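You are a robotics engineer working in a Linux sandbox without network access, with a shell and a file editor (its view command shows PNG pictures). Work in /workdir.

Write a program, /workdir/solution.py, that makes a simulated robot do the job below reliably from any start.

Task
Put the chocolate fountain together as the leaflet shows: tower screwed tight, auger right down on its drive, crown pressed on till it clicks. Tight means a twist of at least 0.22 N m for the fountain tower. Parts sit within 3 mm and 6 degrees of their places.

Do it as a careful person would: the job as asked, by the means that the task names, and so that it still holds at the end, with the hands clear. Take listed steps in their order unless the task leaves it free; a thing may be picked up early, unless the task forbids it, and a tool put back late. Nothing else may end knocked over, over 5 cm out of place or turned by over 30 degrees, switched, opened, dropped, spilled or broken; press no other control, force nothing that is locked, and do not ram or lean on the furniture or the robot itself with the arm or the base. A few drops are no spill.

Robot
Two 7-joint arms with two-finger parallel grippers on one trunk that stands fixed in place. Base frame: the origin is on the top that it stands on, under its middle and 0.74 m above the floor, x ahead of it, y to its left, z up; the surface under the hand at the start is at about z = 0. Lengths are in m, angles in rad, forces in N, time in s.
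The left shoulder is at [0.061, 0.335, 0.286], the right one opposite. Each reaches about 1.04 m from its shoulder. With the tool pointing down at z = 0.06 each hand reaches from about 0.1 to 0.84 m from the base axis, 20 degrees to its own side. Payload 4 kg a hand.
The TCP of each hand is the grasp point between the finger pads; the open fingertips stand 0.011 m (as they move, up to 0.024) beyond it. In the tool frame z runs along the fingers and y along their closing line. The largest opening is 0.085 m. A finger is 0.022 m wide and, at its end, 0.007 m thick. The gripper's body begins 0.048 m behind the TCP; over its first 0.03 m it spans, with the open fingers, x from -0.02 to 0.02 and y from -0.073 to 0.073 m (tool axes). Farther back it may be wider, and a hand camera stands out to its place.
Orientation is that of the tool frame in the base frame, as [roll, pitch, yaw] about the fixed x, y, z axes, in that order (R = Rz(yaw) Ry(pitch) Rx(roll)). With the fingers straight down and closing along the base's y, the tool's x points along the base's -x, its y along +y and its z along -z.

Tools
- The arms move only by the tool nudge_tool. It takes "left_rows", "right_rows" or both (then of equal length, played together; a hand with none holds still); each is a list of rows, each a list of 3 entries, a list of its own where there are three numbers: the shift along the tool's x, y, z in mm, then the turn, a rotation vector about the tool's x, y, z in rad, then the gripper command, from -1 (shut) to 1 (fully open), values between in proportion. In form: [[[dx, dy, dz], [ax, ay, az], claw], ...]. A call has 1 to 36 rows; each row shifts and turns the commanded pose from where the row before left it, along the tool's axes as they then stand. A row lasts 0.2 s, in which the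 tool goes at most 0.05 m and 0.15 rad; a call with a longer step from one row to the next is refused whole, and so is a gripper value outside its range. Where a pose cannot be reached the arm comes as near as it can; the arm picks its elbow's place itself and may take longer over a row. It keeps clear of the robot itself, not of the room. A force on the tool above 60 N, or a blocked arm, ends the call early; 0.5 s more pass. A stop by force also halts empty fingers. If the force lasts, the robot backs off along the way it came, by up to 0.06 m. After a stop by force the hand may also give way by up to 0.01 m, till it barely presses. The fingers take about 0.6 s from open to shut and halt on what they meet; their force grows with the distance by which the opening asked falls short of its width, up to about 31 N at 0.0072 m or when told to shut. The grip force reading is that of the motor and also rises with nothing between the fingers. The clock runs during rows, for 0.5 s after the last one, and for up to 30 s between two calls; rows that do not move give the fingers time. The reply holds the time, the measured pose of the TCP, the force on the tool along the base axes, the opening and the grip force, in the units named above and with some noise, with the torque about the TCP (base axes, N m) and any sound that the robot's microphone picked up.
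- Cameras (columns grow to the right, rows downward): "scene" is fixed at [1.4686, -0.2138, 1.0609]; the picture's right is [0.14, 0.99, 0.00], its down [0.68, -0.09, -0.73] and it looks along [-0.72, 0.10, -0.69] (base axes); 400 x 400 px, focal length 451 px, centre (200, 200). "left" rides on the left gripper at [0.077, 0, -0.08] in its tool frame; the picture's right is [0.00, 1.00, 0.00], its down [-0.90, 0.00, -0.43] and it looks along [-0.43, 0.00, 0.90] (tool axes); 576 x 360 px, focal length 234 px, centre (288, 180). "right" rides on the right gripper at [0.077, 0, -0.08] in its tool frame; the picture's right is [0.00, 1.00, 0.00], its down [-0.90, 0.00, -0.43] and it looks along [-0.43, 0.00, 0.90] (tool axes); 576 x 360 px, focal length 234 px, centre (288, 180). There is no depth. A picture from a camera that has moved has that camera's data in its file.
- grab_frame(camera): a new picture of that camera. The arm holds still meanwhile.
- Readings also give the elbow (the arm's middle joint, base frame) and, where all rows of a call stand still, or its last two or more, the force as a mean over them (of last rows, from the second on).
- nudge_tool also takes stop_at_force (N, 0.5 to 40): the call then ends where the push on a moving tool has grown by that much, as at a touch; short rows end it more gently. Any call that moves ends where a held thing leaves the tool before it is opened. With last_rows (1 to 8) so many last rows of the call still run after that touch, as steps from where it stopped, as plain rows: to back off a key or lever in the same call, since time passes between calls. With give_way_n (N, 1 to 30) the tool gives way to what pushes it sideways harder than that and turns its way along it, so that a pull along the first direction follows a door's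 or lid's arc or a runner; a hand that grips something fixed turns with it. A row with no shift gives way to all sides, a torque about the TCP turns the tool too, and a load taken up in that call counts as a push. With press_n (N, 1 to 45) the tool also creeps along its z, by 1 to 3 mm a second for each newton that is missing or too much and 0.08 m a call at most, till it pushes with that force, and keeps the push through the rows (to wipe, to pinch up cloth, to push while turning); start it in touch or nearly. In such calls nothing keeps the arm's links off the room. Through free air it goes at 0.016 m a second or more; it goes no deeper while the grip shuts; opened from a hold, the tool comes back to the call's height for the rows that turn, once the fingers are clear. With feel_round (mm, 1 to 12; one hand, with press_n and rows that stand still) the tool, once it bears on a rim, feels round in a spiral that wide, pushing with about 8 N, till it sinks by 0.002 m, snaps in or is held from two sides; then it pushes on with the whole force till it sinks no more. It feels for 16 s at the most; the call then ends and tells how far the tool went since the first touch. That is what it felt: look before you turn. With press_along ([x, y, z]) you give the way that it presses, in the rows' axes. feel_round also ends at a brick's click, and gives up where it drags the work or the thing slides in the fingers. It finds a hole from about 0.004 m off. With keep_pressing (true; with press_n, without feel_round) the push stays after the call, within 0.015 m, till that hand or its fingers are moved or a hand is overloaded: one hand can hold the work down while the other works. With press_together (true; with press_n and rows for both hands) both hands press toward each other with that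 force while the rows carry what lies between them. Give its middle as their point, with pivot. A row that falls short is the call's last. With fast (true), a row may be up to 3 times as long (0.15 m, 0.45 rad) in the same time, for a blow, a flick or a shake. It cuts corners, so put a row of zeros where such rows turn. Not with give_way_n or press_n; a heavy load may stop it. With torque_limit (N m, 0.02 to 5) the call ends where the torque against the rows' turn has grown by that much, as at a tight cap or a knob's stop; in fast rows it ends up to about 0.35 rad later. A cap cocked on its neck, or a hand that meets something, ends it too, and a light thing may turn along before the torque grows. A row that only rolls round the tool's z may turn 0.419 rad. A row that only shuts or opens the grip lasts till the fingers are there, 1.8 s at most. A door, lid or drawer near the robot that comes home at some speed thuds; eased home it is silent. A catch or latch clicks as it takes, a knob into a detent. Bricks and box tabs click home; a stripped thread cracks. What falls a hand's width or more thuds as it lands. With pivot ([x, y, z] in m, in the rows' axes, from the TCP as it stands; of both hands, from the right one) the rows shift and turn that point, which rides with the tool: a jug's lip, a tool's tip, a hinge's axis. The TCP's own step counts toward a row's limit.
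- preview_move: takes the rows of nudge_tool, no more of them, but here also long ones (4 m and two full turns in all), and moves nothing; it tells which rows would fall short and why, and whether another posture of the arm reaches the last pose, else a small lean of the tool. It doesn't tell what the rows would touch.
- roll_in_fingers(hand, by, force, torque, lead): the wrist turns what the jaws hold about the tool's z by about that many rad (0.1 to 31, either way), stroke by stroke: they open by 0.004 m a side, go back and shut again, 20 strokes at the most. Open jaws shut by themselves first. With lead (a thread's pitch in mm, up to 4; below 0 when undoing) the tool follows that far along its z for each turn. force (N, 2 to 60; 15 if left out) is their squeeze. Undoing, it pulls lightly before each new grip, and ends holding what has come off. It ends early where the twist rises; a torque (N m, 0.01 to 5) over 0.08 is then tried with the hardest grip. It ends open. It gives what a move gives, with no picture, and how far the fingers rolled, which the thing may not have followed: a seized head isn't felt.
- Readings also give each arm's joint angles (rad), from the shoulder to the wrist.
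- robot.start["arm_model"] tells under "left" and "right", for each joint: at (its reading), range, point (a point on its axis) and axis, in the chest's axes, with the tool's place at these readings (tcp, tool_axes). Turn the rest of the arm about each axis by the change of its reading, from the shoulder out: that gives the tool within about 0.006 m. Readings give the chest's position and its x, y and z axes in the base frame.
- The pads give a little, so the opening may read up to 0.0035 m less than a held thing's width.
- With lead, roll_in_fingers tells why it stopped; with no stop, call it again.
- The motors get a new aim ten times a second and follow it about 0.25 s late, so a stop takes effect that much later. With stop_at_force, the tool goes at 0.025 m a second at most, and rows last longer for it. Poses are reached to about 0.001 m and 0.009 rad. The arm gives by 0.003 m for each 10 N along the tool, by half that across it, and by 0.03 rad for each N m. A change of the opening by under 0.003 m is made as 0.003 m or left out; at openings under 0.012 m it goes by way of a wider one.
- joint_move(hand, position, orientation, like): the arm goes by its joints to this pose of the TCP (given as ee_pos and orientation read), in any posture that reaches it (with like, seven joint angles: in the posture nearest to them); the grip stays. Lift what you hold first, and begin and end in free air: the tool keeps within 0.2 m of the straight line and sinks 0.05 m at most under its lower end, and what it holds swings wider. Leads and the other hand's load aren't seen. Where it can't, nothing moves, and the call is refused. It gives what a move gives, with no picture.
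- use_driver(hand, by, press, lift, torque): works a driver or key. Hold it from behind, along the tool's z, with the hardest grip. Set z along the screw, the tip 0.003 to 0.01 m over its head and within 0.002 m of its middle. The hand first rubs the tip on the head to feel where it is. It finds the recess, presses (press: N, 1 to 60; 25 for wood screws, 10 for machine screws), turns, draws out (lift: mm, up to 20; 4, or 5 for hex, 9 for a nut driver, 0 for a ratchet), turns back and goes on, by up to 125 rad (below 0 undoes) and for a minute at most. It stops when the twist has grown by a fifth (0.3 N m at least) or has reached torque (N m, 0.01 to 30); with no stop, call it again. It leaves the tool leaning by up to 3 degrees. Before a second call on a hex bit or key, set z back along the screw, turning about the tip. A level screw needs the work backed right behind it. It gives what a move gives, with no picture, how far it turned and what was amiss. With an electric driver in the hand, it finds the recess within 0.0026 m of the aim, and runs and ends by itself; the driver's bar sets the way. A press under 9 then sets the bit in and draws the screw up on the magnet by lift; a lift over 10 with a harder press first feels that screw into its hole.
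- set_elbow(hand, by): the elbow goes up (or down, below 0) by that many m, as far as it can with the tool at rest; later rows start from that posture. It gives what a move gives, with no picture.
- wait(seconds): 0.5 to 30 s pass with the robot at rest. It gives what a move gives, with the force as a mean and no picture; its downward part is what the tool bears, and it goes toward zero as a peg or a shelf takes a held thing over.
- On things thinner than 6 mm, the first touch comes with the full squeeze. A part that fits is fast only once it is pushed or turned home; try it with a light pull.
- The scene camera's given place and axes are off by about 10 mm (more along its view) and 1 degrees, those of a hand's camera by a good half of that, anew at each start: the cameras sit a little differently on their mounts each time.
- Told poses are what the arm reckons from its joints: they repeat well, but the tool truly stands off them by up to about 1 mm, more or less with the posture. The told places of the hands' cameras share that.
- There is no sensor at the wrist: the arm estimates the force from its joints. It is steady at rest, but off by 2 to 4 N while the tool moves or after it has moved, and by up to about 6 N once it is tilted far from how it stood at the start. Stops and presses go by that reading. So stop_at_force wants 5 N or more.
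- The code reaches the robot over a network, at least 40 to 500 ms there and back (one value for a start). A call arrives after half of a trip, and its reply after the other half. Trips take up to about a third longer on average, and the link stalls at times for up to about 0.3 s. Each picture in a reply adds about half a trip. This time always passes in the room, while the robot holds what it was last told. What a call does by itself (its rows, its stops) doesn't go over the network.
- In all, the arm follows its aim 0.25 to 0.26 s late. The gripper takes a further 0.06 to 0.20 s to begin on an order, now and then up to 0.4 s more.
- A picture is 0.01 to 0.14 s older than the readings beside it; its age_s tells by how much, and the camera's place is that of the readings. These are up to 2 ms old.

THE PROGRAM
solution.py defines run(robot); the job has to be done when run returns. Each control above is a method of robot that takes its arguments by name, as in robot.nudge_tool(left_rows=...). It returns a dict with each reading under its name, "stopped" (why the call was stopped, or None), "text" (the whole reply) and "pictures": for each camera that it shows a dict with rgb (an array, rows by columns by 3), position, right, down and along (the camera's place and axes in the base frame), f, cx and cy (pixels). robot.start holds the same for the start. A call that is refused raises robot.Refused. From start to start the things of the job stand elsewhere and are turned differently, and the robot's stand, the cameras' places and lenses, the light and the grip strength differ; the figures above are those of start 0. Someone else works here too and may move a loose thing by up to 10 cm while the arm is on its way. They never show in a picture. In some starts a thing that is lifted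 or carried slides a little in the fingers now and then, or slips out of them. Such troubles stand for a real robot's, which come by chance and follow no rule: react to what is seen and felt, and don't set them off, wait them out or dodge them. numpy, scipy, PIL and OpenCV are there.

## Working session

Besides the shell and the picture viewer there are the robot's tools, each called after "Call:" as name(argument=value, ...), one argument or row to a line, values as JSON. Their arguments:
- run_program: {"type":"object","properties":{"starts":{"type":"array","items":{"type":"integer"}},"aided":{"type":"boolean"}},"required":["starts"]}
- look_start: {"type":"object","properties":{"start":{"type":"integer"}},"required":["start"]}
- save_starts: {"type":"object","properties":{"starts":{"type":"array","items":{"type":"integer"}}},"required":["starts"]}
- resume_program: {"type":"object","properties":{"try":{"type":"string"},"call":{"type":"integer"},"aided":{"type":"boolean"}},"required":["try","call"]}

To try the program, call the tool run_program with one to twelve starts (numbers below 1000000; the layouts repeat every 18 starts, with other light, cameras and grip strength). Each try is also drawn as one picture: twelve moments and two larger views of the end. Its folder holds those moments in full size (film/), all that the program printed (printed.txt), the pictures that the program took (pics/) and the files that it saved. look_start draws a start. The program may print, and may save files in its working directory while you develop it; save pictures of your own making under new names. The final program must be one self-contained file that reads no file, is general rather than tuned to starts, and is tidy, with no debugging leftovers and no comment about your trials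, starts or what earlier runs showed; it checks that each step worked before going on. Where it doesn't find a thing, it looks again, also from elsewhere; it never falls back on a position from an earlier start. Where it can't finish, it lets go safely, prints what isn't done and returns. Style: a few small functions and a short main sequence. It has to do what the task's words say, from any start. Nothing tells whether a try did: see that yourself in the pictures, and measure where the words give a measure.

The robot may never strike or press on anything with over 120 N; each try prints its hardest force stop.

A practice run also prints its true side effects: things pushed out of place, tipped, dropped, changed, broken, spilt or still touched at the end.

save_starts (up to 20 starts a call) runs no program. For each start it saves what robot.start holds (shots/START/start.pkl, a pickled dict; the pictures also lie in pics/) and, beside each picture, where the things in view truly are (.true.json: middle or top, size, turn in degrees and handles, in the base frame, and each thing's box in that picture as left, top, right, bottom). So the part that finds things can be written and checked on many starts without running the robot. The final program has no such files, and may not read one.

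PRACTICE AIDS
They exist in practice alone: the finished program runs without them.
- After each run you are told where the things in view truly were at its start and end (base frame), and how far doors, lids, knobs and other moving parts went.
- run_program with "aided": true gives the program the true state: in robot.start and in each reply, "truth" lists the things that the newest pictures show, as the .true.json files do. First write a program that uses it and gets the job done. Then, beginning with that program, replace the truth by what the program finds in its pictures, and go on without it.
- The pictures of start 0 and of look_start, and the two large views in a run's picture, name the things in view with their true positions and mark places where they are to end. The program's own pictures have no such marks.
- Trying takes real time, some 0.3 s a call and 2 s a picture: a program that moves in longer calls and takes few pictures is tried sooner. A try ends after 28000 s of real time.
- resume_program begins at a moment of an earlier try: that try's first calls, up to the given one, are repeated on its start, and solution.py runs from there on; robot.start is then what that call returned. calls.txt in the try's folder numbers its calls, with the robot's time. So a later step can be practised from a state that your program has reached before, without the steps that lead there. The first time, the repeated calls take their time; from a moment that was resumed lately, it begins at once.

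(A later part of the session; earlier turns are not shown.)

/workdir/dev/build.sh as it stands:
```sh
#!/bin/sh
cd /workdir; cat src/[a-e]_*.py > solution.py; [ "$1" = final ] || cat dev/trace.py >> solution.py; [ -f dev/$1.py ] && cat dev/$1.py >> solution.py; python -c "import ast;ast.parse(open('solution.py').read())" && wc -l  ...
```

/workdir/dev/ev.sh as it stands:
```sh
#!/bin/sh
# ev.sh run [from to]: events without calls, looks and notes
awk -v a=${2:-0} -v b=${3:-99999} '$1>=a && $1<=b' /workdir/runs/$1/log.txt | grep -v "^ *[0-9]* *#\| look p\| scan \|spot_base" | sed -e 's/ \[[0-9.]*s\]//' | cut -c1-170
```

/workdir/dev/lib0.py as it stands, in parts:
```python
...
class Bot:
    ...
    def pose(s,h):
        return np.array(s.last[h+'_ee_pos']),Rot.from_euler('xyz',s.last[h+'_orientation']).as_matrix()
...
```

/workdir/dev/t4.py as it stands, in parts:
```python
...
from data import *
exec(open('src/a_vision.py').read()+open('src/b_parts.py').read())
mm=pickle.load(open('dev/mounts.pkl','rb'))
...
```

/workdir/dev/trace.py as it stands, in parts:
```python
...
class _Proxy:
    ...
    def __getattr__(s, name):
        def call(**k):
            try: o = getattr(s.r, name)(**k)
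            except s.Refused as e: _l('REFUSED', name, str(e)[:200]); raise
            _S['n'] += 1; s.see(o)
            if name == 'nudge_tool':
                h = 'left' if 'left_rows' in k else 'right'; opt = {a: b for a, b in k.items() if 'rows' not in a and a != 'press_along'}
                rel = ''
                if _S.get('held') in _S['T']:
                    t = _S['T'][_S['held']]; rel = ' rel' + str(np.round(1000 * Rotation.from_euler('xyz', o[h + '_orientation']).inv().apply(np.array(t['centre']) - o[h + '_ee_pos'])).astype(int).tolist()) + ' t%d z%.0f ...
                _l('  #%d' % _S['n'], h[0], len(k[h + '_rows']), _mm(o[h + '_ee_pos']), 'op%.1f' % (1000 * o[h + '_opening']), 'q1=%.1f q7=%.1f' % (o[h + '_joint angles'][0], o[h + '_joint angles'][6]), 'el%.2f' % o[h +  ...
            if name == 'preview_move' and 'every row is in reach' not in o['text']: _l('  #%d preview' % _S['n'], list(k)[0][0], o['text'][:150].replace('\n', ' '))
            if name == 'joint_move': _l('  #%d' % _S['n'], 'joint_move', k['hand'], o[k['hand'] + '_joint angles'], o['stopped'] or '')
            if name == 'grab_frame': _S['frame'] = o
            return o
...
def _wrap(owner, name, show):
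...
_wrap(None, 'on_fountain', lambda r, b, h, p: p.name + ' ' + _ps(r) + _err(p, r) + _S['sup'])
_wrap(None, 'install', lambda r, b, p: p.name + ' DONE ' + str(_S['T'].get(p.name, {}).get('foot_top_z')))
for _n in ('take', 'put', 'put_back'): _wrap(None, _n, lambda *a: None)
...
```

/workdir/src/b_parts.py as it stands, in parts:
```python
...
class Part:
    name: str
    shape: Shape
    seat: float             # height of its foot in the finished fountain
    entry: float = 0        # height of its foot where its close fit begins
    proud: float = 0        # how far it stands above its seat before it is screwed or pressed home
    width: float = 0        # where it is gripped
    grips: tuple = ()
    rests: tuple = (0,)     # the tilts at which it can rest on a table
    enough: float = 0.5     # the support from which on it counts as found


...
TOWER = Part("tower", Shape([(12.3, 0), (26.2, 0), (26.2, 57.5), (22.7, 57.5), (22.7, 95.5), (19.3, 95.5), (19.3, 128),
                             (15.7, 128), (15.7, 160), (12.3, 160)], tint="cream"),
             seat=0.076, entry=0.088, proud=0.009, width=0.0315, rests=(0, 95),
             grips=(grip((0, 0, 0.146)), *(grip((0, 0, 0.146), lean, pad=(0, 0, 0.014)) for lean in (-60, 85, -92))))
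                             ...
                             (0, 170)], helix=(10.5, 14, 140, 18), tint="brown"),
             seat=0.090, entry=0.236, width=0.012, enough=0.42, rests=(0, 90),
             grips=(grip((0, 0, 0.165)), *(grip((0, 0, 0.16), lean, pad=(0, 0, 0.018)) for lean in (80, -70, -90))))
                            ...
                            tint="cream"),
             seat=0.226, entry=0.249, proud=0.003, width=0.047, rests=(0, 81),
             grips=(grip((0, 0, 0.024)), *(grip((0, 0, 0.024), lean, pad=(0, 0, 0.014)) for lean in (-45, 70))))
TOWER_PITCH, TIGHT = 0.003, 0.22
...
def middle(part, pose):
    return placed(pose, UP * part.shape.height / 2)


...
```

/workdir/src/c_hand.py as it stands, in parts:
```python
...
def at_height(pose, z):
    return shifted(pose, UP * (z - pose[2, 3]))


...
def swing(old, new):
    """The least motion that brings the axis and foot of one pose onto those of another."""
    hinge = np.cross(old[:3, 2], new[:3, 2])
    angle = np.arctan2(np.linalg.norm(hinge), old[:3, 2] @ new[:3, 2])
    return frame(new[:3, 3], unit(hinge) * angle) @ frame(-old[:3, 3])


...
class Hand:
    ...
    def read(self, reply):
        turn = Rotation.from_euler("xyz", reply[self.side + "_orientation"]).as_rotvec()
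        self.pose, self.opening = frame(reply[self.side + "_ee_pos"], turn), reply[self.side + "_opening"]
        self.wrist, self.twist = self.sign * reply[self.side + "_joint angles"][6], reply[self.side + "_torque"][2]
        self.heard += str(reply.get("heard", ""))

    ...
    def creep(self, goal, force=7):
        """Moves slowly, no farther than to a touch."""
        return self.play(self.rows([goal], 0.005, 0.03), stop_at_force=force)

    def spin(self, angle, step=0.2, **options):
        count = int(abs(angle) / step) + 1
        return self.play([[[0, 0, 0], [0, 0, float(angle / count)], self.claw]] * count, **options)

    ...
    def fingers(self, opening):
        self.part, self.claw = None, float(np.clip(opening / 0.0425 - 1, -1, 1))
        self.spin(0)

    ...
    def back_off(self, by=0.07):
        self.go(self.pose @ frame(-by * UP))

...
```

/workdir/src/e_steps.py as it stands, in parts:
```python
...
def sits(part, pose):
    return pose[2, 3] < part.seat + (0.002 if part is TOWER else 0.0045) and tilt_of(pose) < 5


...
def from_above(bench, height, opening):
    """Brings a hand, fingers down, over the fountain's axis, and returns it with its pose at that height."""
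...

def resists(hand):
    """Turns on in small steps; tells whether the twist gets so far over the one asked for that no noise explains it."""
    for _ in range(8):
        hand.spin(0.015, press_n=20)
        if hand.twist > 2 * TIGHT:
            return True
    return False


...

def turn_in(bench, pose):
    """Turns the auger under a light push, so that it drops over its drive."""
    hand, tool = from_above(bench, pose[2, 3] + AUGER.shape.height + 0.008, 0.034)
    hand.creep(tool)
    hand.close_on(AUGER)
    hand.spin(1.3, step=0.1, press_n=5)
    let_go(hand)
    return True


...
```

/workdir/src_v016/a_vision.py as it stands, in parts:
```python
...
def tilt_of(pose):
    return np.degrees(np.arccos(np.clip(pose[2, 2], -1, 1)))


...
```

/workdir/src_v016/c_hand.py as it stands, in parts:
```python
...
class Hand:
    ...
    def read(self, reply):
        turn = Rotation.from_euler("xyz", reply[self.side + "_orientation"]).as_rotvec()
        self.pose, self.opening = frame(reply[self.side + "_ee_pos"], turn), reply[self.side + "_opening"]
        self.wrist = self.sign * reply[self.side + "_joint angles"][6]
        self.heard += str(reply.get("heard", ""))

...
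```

```bash
cd /workdir; cut -c1-900 runs/018_start17/log.txt
```

```text
!start yaw 22.1 z242.0 op30.9 g 22.9 F [6.7, -0.4, 8.7] T [0.04, 0.11, -0.01] tw 127.0 base 141.0  
A0 yaw 19.6 z241.9 op30.9 g 22.6 F [7.0, 0.3, 6.0] T [0.03, 0.09, 0.05] tw 125.0 base 141.0  
A1 yaw 17.4 z241.8 op30.9 g 23.3 F [6.4, 0.2, 6.8] T [-0.16, 0.0, 0.0] tw 123.0 base 141.0  
A2 yaw 15.3 z241.8 op30.9 g 23.1 F [7.2, 0.5, 6.6] T [-0.09, 0.15, -0.04] tw 120.0 base 141.0  
A3 yaw 12.8 z241.7 op30.9 g 22.8 F [6.7, 0.4, 5.2] T [0.1, -0.04, 0.11] tw 118.0 base 141.0  
A4 yaw 10.6 z241.7 op30.9 g 22.8 F [6.5, 0.1, 6.9] T [-0.09, 0.04, 0.09] tw 116.0 base 141.0  
A5 yaw 8.4 z241.6 op30.9 g 22.6 F [6.1, 0.5, 6.5] T [-0.15, 0.02, 0.13] tw 114.0 base 140.0  
A6 yaw 6.4 z241.7 op31.3 g 23.0 F [4.6, -0.2, 7.4] T [-0.11, -0.03, 0.31] tw 113.0 base 140.0  
A7 yaw 4.2 z241.5 op31.3 g 22.9 F [3.3, 0.4, 8.6] T [-0.25, -0.07, 0.42] tw 112.0 base 140.0  
A8 yaw 1.8 z241.2 op31.6 g 23.1 F [2.8, -0.8, 9.8] T [-0.29, -0.07, 0.38] tw 112.0 base 140.0  
A9 yaw -0.2 z241.0 op31.6 g 23.1 F [3.3, -1.6, 9.9] T [-0.2, -0.05, 0.27] tw 112.0 base 140.0  
A10 yaw -2.6 z240.7 op31.6 g 23.0 F [1.4, -0.2, 7.9] T [-0.34, -0.1, 0.29] tw 112.0 base 140.0  
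A11 yaw -5.0 z240.6 op32.0 g 22.4 F [1.2, -2.1, 7.5] T [0.0, -0.03, 0.32] tw 112.0 base 140.0  
A12 yaw -7.2 z240.4 op32.0 g 22.7 F [2.2, -2.5, 7.7] T [0.04, 0.08, 0.28] tw 112.0 base 140.0  
A13 yaw -9.8 z240.1 op32.0 g 22.5 F [1.7, -1.4, 7.8] T [-0.07, 0.07, 0.29] tw 112.0 base 140.0  
open yaw -9.8 z240.0 op50.3 g 0.1 F [0.4, 0.0, 2.2] T [-0.06, 0.12, 0.1] tw 112.0 base 140.0  
back yaw 47.3 z236.3 op50.3 g 0.0 F [2.2, 2.1, 0.4] T [-0.35, 0.27, 0.07] tw 112.0 base 140.0  
free0 yaw 45.5 z242.9 op50.3 g 0.0 F [1.0, 1.2, -0.2] T [-0.19, 0.24, -0.05] tw 112.0 base 140.0  
free1 yaw 43.7 z243.0 op50.3 g 0.0 F [-0.3, 0.3, -1.1] T [-0.13, -0.02, 0.05] tw 112.0 base 140.0  
free2 yaw 42.2 z242.9 op50.3 g 0.0 F [-0.8, 0.3, -0.8] T [-0.21, -0.12, 0.01] tw 112.0 base 140.0  
shut yaw 42.1 z243.2 op31.6 g 22.7 F [-0.4, -2.6, -0.4] T [-0.13, -0.07, -0.02] tw 112.0 base 140.0  
B0 yaw 40.5 z243.3 op31.3 g 22.9 F [2.7, -0.4, -0.6] T [-0.27, -0.06, 0.06] tw 112.0 base 140.0  
B1 yaw 38.9 z243.3 op31.3 g 22.9 F [1.8, -1.1, -0.3] T [-0.18, -0.25, 0.01] tw 112.0 base 140.0  
B2 yaw 37.3 z243.4 op30.9 g 22.7 F [3.5, -0.6, -0.1] T [-0.22, 0.04, 0.15] tw 112.0 base 140.0  
B3 yaw 36.1 z243.3 op30.9 g 22.9 F [2.1, 0.3, 0.0] T [-0.4, -0.12, 0.37] tw 112.0 base 140.0  
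B4 yaw 34.0 z243.2 op31.3 g 22.4 F [-0.5, -3.6, -0.5] T [-0.08, -0.26, 0.13] tw 110.0 base 139.0  
B5 yaw 32.3 z243.2 op31.3 g 22.6 F [-1.4, -3.5, 0.9] T [-0.09, -0.05, 0.24] tw 109.0 base 138.0  
B6 yaw 30.8 z243.2 op31.3 g 23.0 F [-1.2, -3.6, 0.1] T [0.0, 0.06, 0.36] tw 109.0 base 138.0  
B7 yaw 29.0 z243.2 op31.6 g 23.3 F [-1.4, -1.4, 0.0] T [-0.15, 0.04, 0.39] tw 109.0 base 137.0  
B8 yaw 27.3 z243.3 op31.6 g 22.9 F [-0.6, 0.1, 0.6] T [-0.18, -0.02, 0.38] tw 109.0 base 137.0  
B9 yaw 25.7 z243.3 op31.6 g 22.8 F [0.9, 0.9, 0.5] T [-0.31, 0.1, 0.32] tw 109.0 base 137.0  
B10 yaw 23.7 z243.2 op32.0 g 22.8 F [1.5, 1.1, 2.0] T [-0.35, 0.11, 0.35] tw 109.0 base 137.0  
B11 yaw 22.0 z243.2 op32.0 g 22.7 F [1.2, 0.8, 1.7] T [-0.26, 0.06, 0.32] tw 109.0 base 137.0  
B12 yaw 20.3 z243.2 op32.0 g 22.2 F [0.5, 0.3, 0.9] T [-0.17, 0.0, 0.32] tw 109.0 base 137.0  
B13 yaw 18.3 z243.1 op32.0 g 22.5 F [1.3, -0.4, 0.4] T [-0.03, 0.14, 0.24] tw 109.0 base 137.0  
B14 yaw 16.6 z243.1 op32.0 g 22.7 F [1.0, -1.4, 0.1] T [0.05, 0.07, 0.32] tw 109.0 base 137.0  
B15 yaw 14.7 z243.1 op32.0 g 22.6 F [1.9, -2.8, 1.9] T [0.03, -0.03, 0.17] tw 109.0 base 137.0  
B16 yaw 13.1 z243.1 op31.6 g 22.6 F [2.5, -3.3, 1.6] T [0.02, 0.03, 0.28] tw 109.0 base 137.0  
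B17 yaw 11.6 z243.1 op31.6 g 23.3 F [2.5, -2.5, 1.0] T [-0.15, 0.01, 0.22] tw 109.0 base 137.0  
B18 yaw 9.8 z243.1 op31.6 g 23.2 F [3.3, -4.1, 0.3] T [0.03, 0.1, 0.27] tw 109.0 base 137.0  
B19 yaw 7.9 z243.1 op31.3 g 23.0 F [2.4, -3.7, 0.3] T [0.16, 0.06, 0.17] tw 109.0 base 137.0  
open yaw 7.9 z243.2 op58.1 g 0.0 F [-0.6, -1.4, 1.9] T [0.09, -0.07, 0.06] tw 109.0 base 137.0  
low yaw 47.7 z207.8 op58.1 g 0.1 F [1.1, 1.2, 1.7] T [-0.2, 0.16, 0.06] tw 109.0 base 137.0  
free0 yaw 46.2 z208.1 op58.1 g 0.1 F [1.6, 0.9, 0.5] T [-0.21, 0.25, 0.08] tw 109.0 base 137.0  
free1 yaw 44.4 z208.1 op58.1 g 0.0 F [1.3, -0.1, 0.9] T [-0.09, 0.12, 0.01] tw 109.0 base 137.0  
free2 yaw 42.7 z208.0 op58.1 g 0.1 F [0.4, 0.0, 1.0] T [-0.08, 0.03, 0.05] tw 109.0 base 137.0  
shut yaw 42.7 z208.3 op38.8 g 23.2 F [-1.2, 1.1, 0.8] T [0.08, 0.03, 0.16] tw 109.0 base 137.0  
C0 yaw 41.4 z208.3 op38.8 g 22.7 F [-1.5, 0.8, 0.7] T [0.01, 0.1, 0.24] tw 109.0 base 137.0  
C1 yaw 39.6 z208.3 op38.4 g 22.2 F [-2.6, -0.2, 1.4] T [0.06, -0.03, 0.2] tw 109.0 base 137.0  
C2 yaw 37.7 z208.2 op38.4 g 21.7 F [-1.7, 1.1, 0.6] T [0.14, 0.1, 0.17] tw 109.0 base 137.0  
C3 yaw 35.8 z208.3 op38.1 g 21.9 F [-2.6, -0.1, 1.2] T [0.06, 0.17, 0.04] tw 109.0 base 137.0  
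C4 yaw 34.2 z208.2 op37.7 g 21.1 F [-0.2, 0.5, 0.7] T [-0.09, 0.14, 0.11] tw 109.0 base 137.0  
C5 yaw 33.1 z208.2 op37.7 g 21.1 F [0.0, -1.2, -1.1] T [0.01, 0.02, 0.37] tw 109.0 base 137.0  
C6 yaw 31.4 z208.2 op38.1 g 21.0 F [-0.8, -0.3, -0.1] T [-0.14, -0.05, 0.6] tw 108.0 base 137.0  
C7 yaw 29.7 z208.2 op38.1 g 21.5 F [-1.4, -0.5, 0.2] T [0.05, 0.09, 0.56] tw 107.0 base 137.0  
C8 yaw 28.0 z208.1 op38.4 g 21.9 F [0.6, -0.4, 0.2] T [-0.05, 0.03, 0.47] tw 107.0 base 137.0  
C9 yaw 26.2 z208.1 op38.4 g 22.3 F [1.6, -1.2, 1.2] T [0.07, 0.1, 0.39] tw 107.0 base 137.0  
C10 yaw 24.3 z208.0 op38.8 g 22.4 F [1.5, 0.5, 1.0] T [-0.21, 0.05, 0.45] tw 107.0 base 137.0  
C11 yaw 22.9 z207.9 op38.8 g 22.8 F [1.5, 0.7, 2.0] T [-0.28, -0.01, 0.49] tw 107.0 base 137.0  
C12 yaw 20.9 z207.9 op38.8 g 22.7 F [1.4, -0.1, 2.1] T [-0.12, -0.06, 0.4] tw 107.0 base 137.0  
C13 yaw 19.3 z208.0 op38.8 g 22.8 F [2.9, 0.8, 3.6] T [-0.39, 0.11, 0.31] tw 107.0 base 137.0  
C14 yaw 17.6 z207.9 op38.8 g 23.0 F [2.3, -0.2, 3.1] T [-0.15, 0.1, 0.38] tw 107.0 base 137.0  
C15 yaw 15.8 z208.0 op38.8 g 22.9 F [1.3, 1.0, 1.8] T [-0.32, 0.07, 0.35] tw 107.0 base 137.0  
C16 yaw 13.9 z208.0 op38.8 g 22.8 F [2.5, 0.0, 1.4] T [-0.04, 0.24, 0.27] tw 107.0 base 137.0  
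C17 yaw 12.1 z208.0 op38.8 g 22.6 F [2.7, -0.9, 0.8] T [-0.07, 0.03, 0.15] tw 107.0 base 137.0  
C18 yaw 10.4 z208.0 op38.8 g 22.7 F [2.4, -2.5, 0.8] T [0.0, 0.14, 0.21] tw 107.0 base 137.0  
C19 yaw 8.4 z208.0 op38.4 g 22.1 F [1.6, -3.5, 1.1] T [0.13, -0.05, 0.25] tw 107.0 base 137.0  
open yaw 8.3 z208.0 op58.1 g 0.0 F [-0.5, -0.2, 0.6] T [0.03, -0.08, 0.05] tw 107.0 base 137.0  
roll yaw 0.0 z207.7 op58.5 g 0.0 F [-1.5, 0.6, 0.5] T [-0.18, -0.21, 0.09] tw 105.0 base 135.0  the twist at the wrist rose to the torque asked for
clock: 422.8
left_ee_pos: [0.44, 0.4599, 0.4201]
left_orientation: [-3.14, 0.002, 0.318]
left_contact_force: [1.0, 0.1, 0.9]
left_mean force: [1.05, 0.1, 0.93]
left_torque: [0.05, 0.21, -0.14]
left_opening: 0.0853
left_finger_force: 0.1
left_joint angles: [-0.358, 0.215, -0.033, 1.251, 0.009, 1.676, 0.007]
left_elbow: [0.142, 0.3662, 0.697]
right_ee_pos: [0.487, -0.0589, 0.2077]
right_orientation: [3.138, 0.002, 0.0]
right_contact_force: [-1.5, 0.6, 0.5]
right_mean force: [-1.82, 0.65, 0.45]
right_torque: [-0.18, -0.21, 0.09]
right_opening: 0.0585
right_finger_force: 0.0
right_joint angles: [0.545, 0.55, -0.033, 1.438, 0.021, 1.157, -0.581]
right_elbow: [0.251, -0.2209, 0.6451]
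chest position: [-0.0, 0.0003, 0.2858]
chest axes: [[1.0, 0.0, 0.0], [0.0, 1.0, 0.0], [0.0, 0.0, 1.0]]
fingers rolled: 0.017
strokes: 2
stopped: the twist at the wrist rose to the torque asked for
```

```bash
cd /workdir; grep -h "on_fountain tower\|inspect tower" runs/01[5-7]*/log.txt | cut -c1-110; echo; for r in 017_start8 017_start13 017_start4; do echo == $r; dev/ev.sh $r | grep "on_fountain\|close_look\|choose" | cut -c1-120; grep "scan crown" runs/$r/log.txt | cut -c1-120; done
```

```text
 133 inspect tower (389.6,-141.0,86.5) t0.2 ERR(0.5,0.3,1.5) tt0 sup0.65 [0.3s]
 221 inspect tower (390.2,-141.5,75.9) t0.2 ERR(0.9,-0.4,-0.1) tt0 sup0.65 [0.3s]
 148 inspect tower (455.8,-37.8,84.5) t0.1 ERR(-0.1,1.4,-0.5) tt0 sup0.68 [0.3s]
 280 inspect tower (454.7,-36.7,76.5) t0.3 ERR(0.7,1.6,0.5) tt0 sup0.75 [0.3s]
 136 inspect tower (375.0,-92.4,84.5) t0.1 ERR(0.0,0.8,-0.5) tt0 sup0.54 [0.3s]
 258 inspect tower (374.9,-92.9,76.9) t0.3 ERR(-0.1,0.5,0.9) tt0 sup0.76 [0.3s]
 155 inspect tower (487.8,-66.0,85.3) t0.1 ERR(0.7,0.0,0.3) tt0 sup0.76 [0.3s]
 259 inspect tower (487.9,-66.0,77.2) t0.1 ERR(0.9,0.2,1.2) tt0 sup0.77 [0.3s]
 162 inspect tower (443.6,-87.0,85.0) t0.1 ERR(-0.4,1.1,-0.0) tt0 sup0.76 [0.3s]
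 251 inspect tower (443.0,-86.8,80.6) t0.2 ERR(-0.9,1.0,-0.4) tt0 sup0.71 [0.3s]
 375 inspect tower (443.2,-87.1,76.6) t0.2 ERR(-0.8,1.1,0.6) tt0 sup0.72 [0.3s]
 194 inspect tower (428.1,-99.5,85.5) t0.0 ERR(1.1,-0.5,0.5) tt0 0.73 0.62 0.80 [0.3s]
 375 inspect tower (428.3,-99.6,76.4) t0.0 ERR(1.3,-0.6,0.4) tt0 0.54 0.60 0.71 [0.3s]
 519 inspect tower (428.0,-99.1,76.4) t0.0 ERR(1.0,-0.1,0.4) tt0 0.58 0.57 0.67 [0.3s]
 673 inspect tower (426.1,-99.4,73.6) t0.0 ERR(0.1,-1.4,-2.4) tt0 0.59 0.58 0.74 [0.4s]
 812 inspect tower (426.0,-98.5,76.7) t0.0 ERR(1.0,0.5,0.7) tt0 0.58 0.58 0.75 [0.3s]
 938 inspect tower (422.7,-97.3,76.4) t0.0 ERR(1.7,-0.3,0.4) tt0 0.61 0.58 0.75 [0.3s]
1081 inspect tower (418.2,-96.2,76.2) t0.0 ERR(1.2,-0.2,0.2) tt0 0.58 0.58 0.79 [0.3s]
 164 on_fountain tower (429.1,-99.2,85.3) t0.0 ERR(2.1,-0.2,0.3) tt0 0.73 0.58 0.81 [0.0s]
 265 on_fountain tower (429.6,-98.2,76.2) t0.0 ERR(1.6,-0.2,0.2) tt0 0.55 0.59 0.71 [0.0s]
 203 on_fountain tower (485.5,-58.3,81.7) t0.0 ERR(-2.5,-0.3,-3.3) tt0 0.60 0.52 0.61 [0.0s]
 402 on_fountain tower (486.1,-58.5,74.9) t0.0 ERR(-1.9,0.5,-1.1) tt0 0.48 0.53 0.67 [0.0s]
 559 on_fountain tower (486.8,-57.9,75.2) t0.0 ERR(-1.2,1.1,-0.8) tt0 0.51 0.57 0.72 [0.0s]
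 714 on_fountain tower (486.9,-57.4,75.2) t0.0 ERR(-1.1,0.6,-0.8) tt0 0.51 0.55 0.66 [0.0s]
 869 on_fountain tower (487.5,-56.7,75.5) t0.0 ERR(-1.5,0.3,-0.5) tt0 0.54 0.56 0.67 [0.0s]
1025 on_fountain tower (487.5,-56.2,75.6) t0.0 ERR(-1.5,0.8,-0.4) tt0 0.54 0.53 0.68 [0.0s]
1186 on_fountain tower (488.0,-55.6,75.6) t0.0 ERR(-1.0,0.4,-0.4) tt0 0.55 0.56 0.70 [0.0s]
1345 on_fountain tower (488.3,-55.1,75.5) t0.0 ERR(-1.7,0.9,-0.5) tt0 0.49 0.56 0.66 [0.0s]
 458 on_fountain tower (446.4,-88.4,84.0) t0.0 ERR(0.4,-1.4,-1.0) tt0 0.59 0.54 0.70 [0.0s]
 588 on_fountain tower (446.0,-88.5,74.6) t0.0 ERR(0.0,-1.5,-1.4) tt0 0.53 0.65 0.80 [0.0s]
 171 on_fountain tower (470.0,-52.6,85.2) t0.0 ERR(-0.0,0.4,0.2) tt0 0.61 0.48 0.76 [0.0s]
 321 on_fountain tower (469.9,-51.9,76.5) t0.0 ERR(-0.1,1.1,0.5) tt0 0.46 0.57 0.69 [0.0s]
 341 on_fountain tower (470.0,-52.0,76.2) t0.0 ERR(0.0,1.0,0.2) tt0 0.45 0.51 0.66 [0.0s]

== 017_start8
 112 choose_grip basin right lean 18 x-head 42
 125 close_look (686.7,-306.5,8.0) t0.0 ERR(0.7,0.5,-0.5) tt0 0.76 0.35 0.73
 146 on_fountain basin (470.2,-53.2,71.9) t0.0 ERR(0.2,0.8,-0.6) tt0 0.75 0.62 0.64
 146 choose_grip tower right lean 0 x-head 106
 152 close_look (180.6,60.5,8.0) t0.0 ERR(0.6,0.5,0.0) tt0 0.67 0.48 0.68
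 171 on_fountain tower (470.0,-52.6,85.2) t0.0 ERR(-0.0,0.4,0.2) tt0 0.61 0.48 0.76
 321 on_fountain tower (469.9,-51.9,76.5) t0.0 ERR(-0.1,1.1,0.5) tt0 0.46 0.57 0.69
 341 on_fountain tower (470.0,-52.0,76.2) t0.0 ERR(0.0,1.0,0.2) tt0 0.45 0.51 0.66
 341 choose_grip auger right lean 0 x-head 58
 347 close_look (116.4,116.9,8.0) t0.0 ERR(-0.6,-0.1,-0.0) tt0 0.65 0.59 0.58
 349 close_look (116.7,118.2,8.0) t0.0 ERR(-0.3,1.2,-0.0) tt0 0.54 0.52 0.49
 378 on_fountain auger (471.2,-51.0,93.6) t0.0 ERR(1.2,2.0,3.6) tt0 0.50 0.58 0.62
 383 choose_grip large tier left lean 68 x-head -118
 391 close_look (335.9,90.8,8.0) t0.0 ERR(-0.1,-0.2,-0.5) tt0 0.76 0.42 0.72
 420 on_fountain large tier (470.6,-53.5,112.4) t0.0 ERR(0.6,-0.5,-0.1) tt0 0.54 0.46 0.48
 420 choose_grip medium tier left lean 68 x-head -134
 426 close_look (265.5,220.5,8.0) t0.0 ERR(-0.5,-0.5,-0.5) tt0 0.68 0.40 0.69
 450 on_fountain medium tier (469.1,-54.8,151.0) t0.0 ERR(-0.9,-0.8,-2.5) tt0 0.45 0.46 0.50
 458 choose_grip small tier left lean 68 x-head -135
 469 close_look (229.7,-30.6,8.0) t0.0 ERR(-0.3,-0.6,-0.5) tt0 0.86 0.37 0.86
 492 on_fountain small tier (470.2,-54.9,188.5) t0.0 ERR(0.2,-0.9,-2.0) tt0 0.38 0.41 0.44
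 586 choose_grip crown right lean 0 x-head 48
 595 close_look (205.8,125.9,8.0) t0.0 ERR(-0.2,0.9,-0.0) tt0 0.56 0.49 0.54
 618 on_fountain crown (469.3,-53.0,224.5) t0.0 ERR(-0.7,0.0,-2.5) tt0 0.52 0.50 0.53
 633 on_fountain crown (470.3,-52.0,226.3) t0.0 ERR(0.3,1.0,0.3) tt0 0.55 0.49 0.49
  94 scan crown 0.47 (205.5,124.0,8.0) t0.0 ERR(-0.5,-1.0,-0.0) tt0 [2.2s]
 458 scan crown 0.47 (206.3,123.6,8.0) t0.0 ERR(0.3,-1.4,0.0) tt0 [2.6s]
 500 scan crown 0.49 (206.5,124.2,8.0) t0.0 ERR(0.5,-0.8,-0.0) tt0 [2.5s]
 500 scan crown 0.49 (206.5,124.2,8.0) t0.0 ERR(0.5,-0.8,-0.0) tt0 [2.5s]
 500 scan crown 0.37 (211.8,103.0,27.3) t81.0 ERR(2.9,-7.5,6.6) tt0 [13.8s]
 532 scan crown 0.31 (417.4,-342.4,8.0) t0.0 ERR(211.4,-467.4,-0.0) tt0 [2.3s]
 532 scan crown 0.31 (417.4,-342.4,8.0) t0.0 ERR(211.4,-467.4,-0.0) tt0 [2.3s]
 532 scan crown 0.39 (562.3,-105.9,23.3) t76.7 ERR(343.0,-224.8,3.8) tt0 [12.3s]
 558 scan crown 0.46 (207.4,125.5,8.0) t0.0 ERR(1.4,0.5,-0.0) tt0 [2.5s]
 558 scan crown 0.46 (207.4,125.5,8.0) t0.0 ERR(1.4,0.5,-0.0) tt0 [2.6s]
 558 scan crown 0.42 (219.4,130.1,27.3) t81.0 ERR(-0.2,-0.6,6.6) tt0 [12.7s]
 586 scan crown 0.53 (206.2,125.1,8.0) t0.0 ERR(0.2,0.1,-0.0) tt0 [3.1s]
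== 017_start13
 106 choose_grip basin right lean 18 x-head 43
 118 close_look (664.6,-348.7,8.0) t0.0 ERR(0.6,-0.7,-0.5) tt0 0.83 0.31 0.81
 138 on_fountain basin (429.4,-98.5,72.3) t0.0 ERR(1.4,0.5,-0.2) tt0 0.80 0.76 0.75
 138 choose_grip tower right lean 0 x-head 57
 144 close_look (146.4,25.2,8.0) t0.0 ERR(1.4,0.2,-0.0) tt0 0.65 0.52 0.68
 164 on_fountain tower (429.1,-99.2,85.3) t0.0 ERR(2.1,-0.2,0.3) tt0 0.73 0.58 0.81
 265 on_fountain tower (429.6,-98.2,76.2) t0.0 ERR(1.6,-0.2,0.2) tt0 0.55 0.59 0.71
 287 choose_grip auger right lean 0 x-head 64
 293 close_look (82.7,81.9,8.0) t0.0 ERR(1.7,0.9,-0.0) tt0 0.64 0.65 0.65
 322 on_fountain auger (430.8,-96.6,90.1) t0.0 ERR(2.8,1.4,0.1) tt0 0.51 0.69 0.71
 327 choose_grip large tier left lean 68 x-head -118
 334 close_look (343.3,66.5,8.0) t0.0 ERR(-0.7,-1.5,-0.5) tt0 0.85 0.38 0.80
 358 on_fountain large tier (427.5,-98.4,113.1) t0.0 ERR(-0.5,-1.4,0.6) tt0 0.52 0.55 0.57
 358 choose_grip medium tier left lean 74 x-head -116
 364 close_look (255.6,211.0,6.7) t8.0 ERR(-0.8,-1.4,0.1) tt8 0.73 0.36 0.29
 366 close_look (255.4,211.2,6.7) t8.0 ERR(-0.9,-1.2,0.1) tt8 0.71 0.33 0.29
 388 on_fountain medium tier (427.4,-98.5,154.4) t0.0 ERR(0.4,-0.5,0.9) tt0 0.50 0.48 0.51
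 423 choose_grip small tier left lean 68 x-head -114
 434 close_look (233.9,-38.5,8.0) t0.0 ERR(-0.1,-1.5,-0.5) tt0 0.84 0.36 0.81
 454 on_fountain small tier (427.9,-98.2,192.1) t0.0 ERR(-0.1,-0.2,1.6) tt0 0.47 0.44 0.44
 542 choose_grip crown right lean 0 x-head 59
 551 close_look (171.7,90.1,8.0) t0.0 ERR(1.7,0.1,0.0) tt0 0.65 0.50 0.65
 573 on_fountain crown (429.1,-97.9,227.5) t0.0 ERR(2.1,0.1,0.5) tt0 0.64 0.57 0.57
 588 on_fountain crown (429.4,-98.1,226.3) t0.0 ERR(1.4,-0.1,0.3) tt0 0.62 0.51 0.51
  88 scan crown 0.46 (171.4,87.6,8.0) t0.0 ERR(1.4,-2.4,-0.0) tt0 [2.4s]
 276 scan crown 0.46 (171.1,87.8,8.0) t0.0 ERR(1.1,-2.2,-0.0) tt0 [2.5s]
 396 scan crown 0.47 (171.8,88.2,8.0) t0.0 ERR(1.8,-1.8,-0.0) tt0 [2.8s]
 423 scan crown 0.45 (171.7,89.6,8.0) t0.0 ERR(1.7,-0.4,-0.0) tt0 [2.4s]
 462 scan crown 0.47 (171.6,88.4,8.0) t0.0 ERR(1.6,-1.6,-0.0) tt0 [2.6s]
 462 scan crown 0.47 (171.6,88.4,8.0) t0.0 ERR(1.6,-1.6,-0.0) tt0 [2.6s]
 462 scan crown 0.30 (178.0,79.2,27.3) t81.0 ERR(-0.4,1.4,6.6) tt0 [14.2s]
 492 scan crown 0.35 (485.9,-89.2,25.2) t86.8 ERR(328.3,-170.8,3.0) tt0 [11.6s]
 516 scan crown 0.46 (171.2,90.2,8.0) t0.0 ERR(1.2,0.2,-0.0) tt0 [2.2s]
 516 scan crown 0.46 (171.2,90.2,8.0) t0.0 ERR(1.2,0.2,-0.0) tt0 [2.1s]
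 516 scan crown 0.31 (189.8,101.0,27.3) t81.0 ERR(6.8,4.0,6.6) tt0 [12.0s]
 542 scan crown 0.59 (172.7,88.7,8.0) t0.0 ERR(2.7,-1.3,-0.0) tt0 [2.7s]
== 017_start4
 102 choose_grip basin right lean 18 x-head 53
 114 close_look (697.7,-302.6,8.0) t0.0 ERR(0.7,-1.6,-0.5) tt0 0.79 0.35 0.78
 136 on_fountain basin (446.7,-88.3,71.9) t0.0 ERR(0.7,-1.3,-0.6) tt0 0.73 0.70 0.70
 416 choose_grip tower left lean 15 x-head 13
 423 close_look (256.0,47.0,39.1) t95.0 ERR(-0.9,-1.0,0.1) tt95 0.70 0.39 0.65
 458 on_fountain tower (446.4,-88.4,84.0) t0.0 ERR(0.4,-1.4,-1.0) tt0 0.59 0.54 0.70
 588 on_fountain tower (446.0,-88.5,74.6) t0.0 ERR(0.0,-1.5,-1.4) tt0 0.53 0.65 0.80
 588 choose_grip auger right lean 0 x-head 58
 593 close_look (114.3,108.3,8.0) t0.0 ERR(1.3,0.3,-0.0) tt0 0.65 0.64 0.62
 595 close_look (113.3,107.1,8.0) t0.0 ERR(0.3,-0.9,-0.0) tt0 0.62 0.59 0.60
 622 on_fountain auger (447.8,-86.4,93.6) t0.0 ERR(1.8,0.6,3.6) tt0 0.57 0.67 0.64
 627 choose_grip large tier left lean 68 x-head -125
 634 close_look (356.3,93.3,8.0) t0.0 ERR(-0.7,-0.7,-0.5) tt0 0.90 0.47 0.84
 678 on_fountain large tier (444.6,-88.2,113.6) t0.0 ERR(-1.4,-1.2,1.1) tt0 0.55 0.52 0.52
 678 choose_grip medium tier left lean 75 x-head -96
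 685 close_look (274.9,248.1,7.2) t8.3 ERR(-0.4,-1.2,-0.4) tt8 0.76 0.35 0.37
 686 close_look (274.8,248.3,7.6) t8.5 ERR(-0.5,-0.9,-0.0) tt8 0.78 0.40 0.42
 709 on_fountain medium tier (445.2,-87.7,153.4) t0.0 ERR(-1.8,-0.7,-0.1) tt0 0.59 0.57 0.59
 709 choose_grip small tier left lean 68 x-head -129
 714 close_look (252.9,-20.9,8.0) t0.0 ERR(-1.1,-0.9,-0.5) tt0 0.90 0.47 0.84
 734 on_fountain small tier (445.3,-86.4,192.3) t0.0 ERR(-0.7,-0.4,1.8) tt0 0.57 0.49 0.51
 743 choose_grip crown right lean 0 x-head 52
 750 close_look (203.0,115.4,8.0) t0.0 ERR(-0.0,-0.6,-0.0) tt0 0.60 0.55 0.64
 771 on_fountain crown (446.4,-88.2,227.1) t0.0 ERR(0.4,-1.2,0.1) tt0 0.69 0.55 0.58
 784 on_fountain crown (446.7,-87.5,226.3) t0.0 ERR(0.7,-0.5,0.3) tt0 0.65 0.57 0.57
  84 scan crown 0.56 (202.0,114.5,8.0) t0.0 ERR(-1.0,-1.5,-0.0) tt0 [2.3s]
 102 scan crown 0.35 (354.5,-366.5,8.0) t0.0 ERR(151.5,-482.5,0.0) tt0 [2.0s]
 149 scan crown 0.56 (201.4,115.0,8.0) t0.0 ERR(-1.6,-1.0,-0.0) tt0 [2.8s]
 189 scan crown 0.35 (355.1,-365.4,8.0) t0.0 ERR(152.1,-481.4,0.0) tt0 [2.4s]
 228 scan crown 0.55 (202.4,116.4,8.0) t0.0 ERR(-0.6,0.4,-0.0) tt0 [2.4s]
 268 scan crown 0.65 (202.7,114.5,8.0) t0.0 ERR(-0.3,-1.5,-0.0) tt0 [2.5s]
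 307 scan crown 0.59 (201.7,115.9,8.0) t0.0 ERR(-1.3,-0.1,-0.0) tt0 [2.3s]
 344 scan crown 0.60 (201.0,114.7,8.0) t0.0 ERR(-2.0,-1.3,-0.0) tt0 [2.0s]
 382 scan crown 0.61 (203.4,114.6,8.0) t0.0 ERR(0.4,-1.4,-0.0) tt0 [2.5s]
```

```bash
cd /workdir; python - <<'E'
def sub(path, old, new):
    s=open(path).read(); assert s.count(old)==1, (path, old, s.count(old)); open(path,'w').write(s.replace(old,new))
e='src/e_steps.py'
s=open(e).read()
a=s.index('def resists'); b=s.index('def turn_in')
s=s[:a]+'''def twist(hand, angle, step):
    """Grips the tower, turns it on and lets go; tells whether the twist, well over the one asked for, ended the turn."""
    hand.fingers(0)
    stop = hand.spin(angle, step=step, press_n=6, torque_limit=1.6 * TIGHT)
    hand.fingers(0.058)
    return "torque" in str(stop)


def tighten(hand, tool):
    """A slow turn with the fingers on the tower's thicker step, where they hold a greater twist."""
    hand.spin(-0.4 - hand.wrist)
    hand.creep(swing(hand.pose, at_height(tool, 0.211)) @ hand.pose)
    hand.spin(0.1)      # takes up the friction of the joints, which would else count as twist
    tight = twist(hand, 0.53, 0.015)
    hand.back_off(0.04)
    return tight


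def screw_tight(bench, pose):
    """Turns the tower stroke by stroke until it resists, then slowly up to its twist."""
    hand, tool = from_above(bench, 0.243, 0.058)
    tool[:2, 3], turns_left, tight = middle(TOWER, pose)[:2], (pose[2, 3] - TOWER.seat) / TOWER_PITCH, False
    while not tight and turns_left > -3:
        hand.spin(-2.1 - hand.wrist)
        hand.creep(swing(hand.pose, tool) @ hand.pose)
        stopped = twist(hand, 4.2, 0.12 if turns_left > 1.3 else 0.06)
        turns_left -= 4.2 / (2 * np.pi)
        tight = (stopped or turns_left < -1.3) and tighten(hand, tool)
    hand.back_off()
    hand.spin(-hand.wrist)
    return tight


'''+s[b:]
s=s.replace("return pose[2, 3] < part.seat + (0.002 if part is TOWER else 0.0045) and tilt_of(pose) < 5","return pose[2, 3] < part.seat + part.doubt and tilt_of(pose) < 5")
open(e,'w').write(s)
b='src/b_parts.py'
sub(b,'''    width: float = 0 ''','''    doubt: float = 0.0045   # how far above its seat a picture may show it when it sits
    width: float = 0 ''')
sub(b,'proud=0.009, width','proud=0.009, doubt=0.0022, width')
sub(b,'entry=0.236, width','entry=0.236, doubt=0.006, width')
sub(b,'width=0.047, rests','width=0.047, enough=0.45, rests')
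c='src/c_hand.py'
sub(c,'''        self.wrist, self.twist = self.sign * reply[self.side + "_joint angles"][6], reply[self.side + "_torque"][2]
''','''        self.wrist = self.sign * reply[self.side + "_joint angles"][6]
''')
t='dev/trace.py'
sub(t,"_wrap(None, 'install'","_wrap(None, 'twist', lambda r, h, a, s: '%s %s tower %s base %s foot %s' % (r, a, _S['T'].get('tower', {}).get('yaw'), _S['T'].get('base', {}).get('yaw'), _S['T'].get('tower', {}).get('foot_top_z')))\n_wrap(None, 'install'")
sub(t,"'q1=%.1f q7","('g%.0f' % o[h + '_finger_force']) if opt else '', 'q1=%.1f q7")
E
dev/build.sh
```

```text
1174 solution.py
```

Call:
run_program(
  starts=[17,6,9,11,12,14],
  aided=true,
)

```text
start 17: the program ran to its end; ended at 730 s after 328 calls; force stops 0; side effects: none; picture: runs/019_start17/film.png
truly, at the start (base frame, m): chocolate fountain base middle [0.488, -0.058, 0.051], turned 142.0 degrees; fountain basin middle [0.667, -0.327, 0.029], turned -48.0 degrees; fountain auger middle [0.114, 0.11, 0.093], turned 136.0 degrees; large fountain tier middle [0.377, 0.11, 0.027], turned 107.0 degrees; medium fountain tier middle [0.185, 0.265, 0.022], turned 56.0 degrees; small fountain tier middle [0.259, -0.014, 0.023], turned 136.0 degrees; fountain tower middle [0.179, 0.055, 0.088], turned 136.0 degrees; fountain crown middle [0.203, 0.121, 0.023], turned 136.0 degrees; fountain parts board middle [0.249, 0.099, 0.011], turned 136.0 degrees
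truly, at the end (base frame, m): chocolate fountain base middle [0.488, -0.058, 0.051], turned 142.0 degrees; fountain basin middle [0.488, -0.058, 0.093], turned -26.0 degrees; fountain auger middle [0.488, -0.058, 0.175], turned 127.0 degrees; large fountain tier middle [0.487, -0.058, 0.131], turned 119.0 degrees; medium fountain tier middle [0.488, -0.057, 0.17], turned 90.0 degrees; small fountain tier middle [0.487, -0.058, 0.205], turned 159.0 degrees; fountain crown middle [0.488, -0.058, 0.241], turned 120.0 degrees; fountain leaflet middle [0.439, -0.465, 0.133], turned 134.0 degrees
the small tier slipped out of the fingers
the small tier slipped out of the fingers
the fingers missed the crown
The fountain is put together.

start 6: the program ran to its end; ended at 540 s after 272 calls; force stops 0; side effects: none; picture: runs/019_start6/film.png
truly, at the start (base frame, m): chocolate fountain base middle [0.464, -0.098, 0.051], turned 36.0 degrees; fountain basin middle [0.668, -0.268, 0.029], turned 52.0 degrees; fountain auger middle [0.117, 0.117, 0.093], turned 135.0 degrees; large fountain tier middle [0.377, 0.131, 0.027], turned -117.0 degrees; medium fountain tier middle [0.235, 0.273, 0.022], turned -6.0 degrees; small fountain tier middle [0.258, -0.011, 0.023], turned 135.0 degrees; fountain tower middle [0.18, 0.06, 0.088], turned 135.0 degrees; fountain crown middle [0.206, 0.125, 0.023], turned 135.0 degrees; fountain parts board middle [0.251, 0.103, 0.011], turned 135.0 degrees
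truly, at the end (base frame, m): chocolate fountain base middle [0.457, -0.094, 0.051], turned 27.0 degrees; fountain basin middle [0.458, -0.094, 0.093], turned 40.0 degrees; fountain auger middle [0.457, -0.094, 0.175], turned 128.0 degrees; large fountain tier middle [0.456, -0.093, 0.131], turned -108.0 degrees; medium fountain tier middle [0.456, -0.094, 0.17], turned 9.0 degrees; small fountain tier middle [0.456, -0.094, 0.205], turned 159.0 degrees; fountain tower middle [0.457, -0.094, 0.156], turned 87.0 degrees; fountain crown middle [0.457, -0.094, 0.241], turned 134.0 degrees; fountain leaflet middle [0.466, -0.475, 0.133], turned 140.0 degrees
the large tier slipped out of the fingers
The fountain is put together.

start 9: the program ran to its end; ended at 662 s after 316 calls; force stops 0; side effects: none; picture: runs/019_start9/film.png
truly, at the start (base frame, m): chocolate fountain base middle [0.421, -0.098, 0.051], turned 164.0 degrees; fountain basin middle [0.704, -0.304, 0.029], turned -118.0 degrees; fountain auger middle [0.117, 0.117, 0.093], turned 135.0 degrees; large fountain tier middle [0.395, 0.146, 0.026], turned 51.0 degrees; medium fountain tier middle [0.235, 0.299, 0.021], turned 55.0 degrees; small fountain tier middle [0.238, -0.008, 0.023], turned 141.0 degrees; fountain tower middle [0.18, 0.06, 0.088], turned 135.0 degrees; fountain crown middle [0.221, 0.139, 0.023], turned 11.0 degrees; fountain parts board middle [0.251, 0.103, 0.011], turned 135.0 degrees
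truly, at the end (base frame, m): chocolate fountain base middle [0.418, -0.092, 0.051], turned 154.0 degrees; fountain basin middle [0.418, -0.092, 0.093], turned -118.0 degrees; fountain auger middle [0.418, -0.092, 0.175], turned -1.0 degrees; large fountain tier middle [0.418, -0.093, 0.131], turned 57.0 degrees; medium fountain tier middle [0.418, -0.092, 0.17], turned 52.0 degrees; small fountain tier middle [0.418, -0.093, 0.205], turned 148.0 degrees; fountain tower middle [0.418, -0.092, 0.156], turned 93.0 degrees; fountain crown middle [0.418, -0.092, 0.241], turned 3.0 degrees; fountain leaflet middle [0.408, -0.458, 0.133], turned 144.0 degrees
the auger slipped out of the fingers
the medium tier slipped out of the fingers
The fountain is put together.

start 11: the program ran to its end; ended at 666 s after 287 calls; force stops 0; side effects: none; picture: runs/019_start11/film.png
truly, at the start (base frame, m): chocolate fountain base middle [0.46, -0.022, 0.051], turned 28.0 degrees; fountain basin middle [0.673, -0.22, 0.029], turned 102.0 degrees; fountain auger middle [0.117, 0.179, 0.093], turned 136.0 degrees; large fountain tier middle [0.387, 0.197, 0.027], turned 166.0 degrees; medium fountain tier middle [0.218, 0.333, 0.022], turned 7.0 degrees; small fountain tier middle [0.261, 0.055, 0.023], turned 136.0 degrees; fountain tower middle [0.182, 0.124, 0.088], turned 136.0 degrees; fountain crown middle [0.206, 0.19, 0.023], turned 136.0 degrees; fountain parts board middle [0.252, 0.168, 0.011], turned 136.0 degrees; fountain leaflet middle [0.438, -0.375, 0.133], turned 132.0 degrees
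truly, at the end (base frame, m): chocolate fountain base middle [0.46, -0.021, 0.051], turned 28.0 degrees; fountain basin middle [0.46, -0.021, 0.093], turned 116.0 degrees; fountain auger middle [0.46, -0.021, 0.175], turned 133.0 degrees; large fountain tier middle [0.459, -0.021, 0.131], turned -178.0 degrees; medium fountain tier middle [0.459, -0.021, 0.17], turned 7.0 degrees; small fountain tier middle [0.46, -0.021, 0.205], turned 130.0 degrees; fountain tower middle [0.46, -0.021, 0.156], turned 105.0 degrees; fountain crown middle [0.46, -0.021, 0.241], turned 126.0 degrees; fountain leaflet middle [0.438, -0.375, 0.133], turned 132.0 degrees
the small tier slipped out of the fingers
The fountain is put together.

start 12: the program ran to its end; ended at 540 s after 255 calls; force stops 0; side effects: none; picture: runs/019_start12/film.png
truly, at the start (base frame, m): chocolate fountain base middle [0.478, -0.029, 0.051], turned -145.0 degrees; fountain basin middle [0.644, -0.245, 0.029], turned 130.0 degrees; fountain auger middle [0.117, 0.117, 0.093], turned 135.0 degrees; large fountain tier middle [0.358, 0.11, 0.027], turned 127.0 degrees; medium fountain tier middle [0.23, 0.273, 0.022], turned 130.0 degrees; small fountain tier middle [0.237, -0.025, 0.023], turned 48.0 degrees; fountain tower middle [0.18, 0.06, 0.088], turned 135.0 degrees; fountain crown middle [0.206, 0.125, 0.023], turned 135.0 degrees; fountain parts board middle [0.251, 0.103, 0.011], turned 135.0 degrees
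truly, at the end (base frame, m): chocolate fountain base middle [0.477, -0.029, 0.051], turned -145.0 degrees; fountain basin middle [0.477, -0.028, 0.093], turned 142.0 degrees; fountain auger middle [0.477, -0.029, 0.175], turned 122.0 degrees; large fountain tier middle [0.477, -0.029, 0.131], turned 149.0 degrees; medium fountain tier middle [0.477, -0.029, 0.17], turned 146.0 degrees; small fountain tier middle [0.478, -0.029, 0.205], turned 76.0 degrees; fountain tower middle [0.477, -0.029, 0.156], turned 104.0 degrees; fountain crown middle [0.477, -0.029, 0.241], turned 119.0 degrees; fountain leaflet middle [0.469, -0.441, 0.133], turned 132.0 degrees
The fountain is put together.

start 14: the program ran to its end; ended at 516 s after 263 calls; force stops 0; side effects: none; picture: runs/019_start14/film.png
truly, at the start (base frame, m): chocolate fountain base middle [0.375, -0.093, 0.051], turned 158.0 degrees; fountain basin middle [0.617, -0.298, 0.029], turned 55.0 degrees; fountain auger middle [0.046, 0.117, 0.093], turned 135.0 degrees; large fountain tier middle [0.265, 0.091, 0.027], turned 135.0 degrees; medium fountain tier middle [0.173, 0.241, 0.025], turned 47.0 degrees; small fountain tier middle [0.187, -0.011, 0.023], turned 135.0 degrees; fountain tower middle [0.11, 0.06, 0.088], turned 135.0 degrees; fountain crown middle [0.135, 0.125, 0.023], turned 135.0 degrees; fountain parts board middle [0.18, 0.103, 0.011], turned 135.0 degrees
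truly, at the end (base frame, m): chocolate fountain base middle [0.375, -0.093, 0.051], turned 157.0 degrees; fountain basin middle [0.375, -0.093, 0.093], turned 50.0 degrees; fountain auger middle [0.375, -0.093, 0.175], turned 115.0 degrees; large fountain tier middle [0.375, -0.092, 0.131], turned 154.0 degrees; medium fountain tier middle [0.374, -0.092, 0.17], turned 69.0 degrees; small fountain tier middle [0.375, -0.092, 0.205], turned 141.0 degrees; fountain tower middle [0.375, -0.093, 0.156], turned 137.0 degrees; fountain crown middle [0.375, -0.093, 0.241], turned 120.0 degrees; fountain leaflet middle [0.389, -0.501, 0.133], turned 148.0 degrees
The fountain is put together.
```

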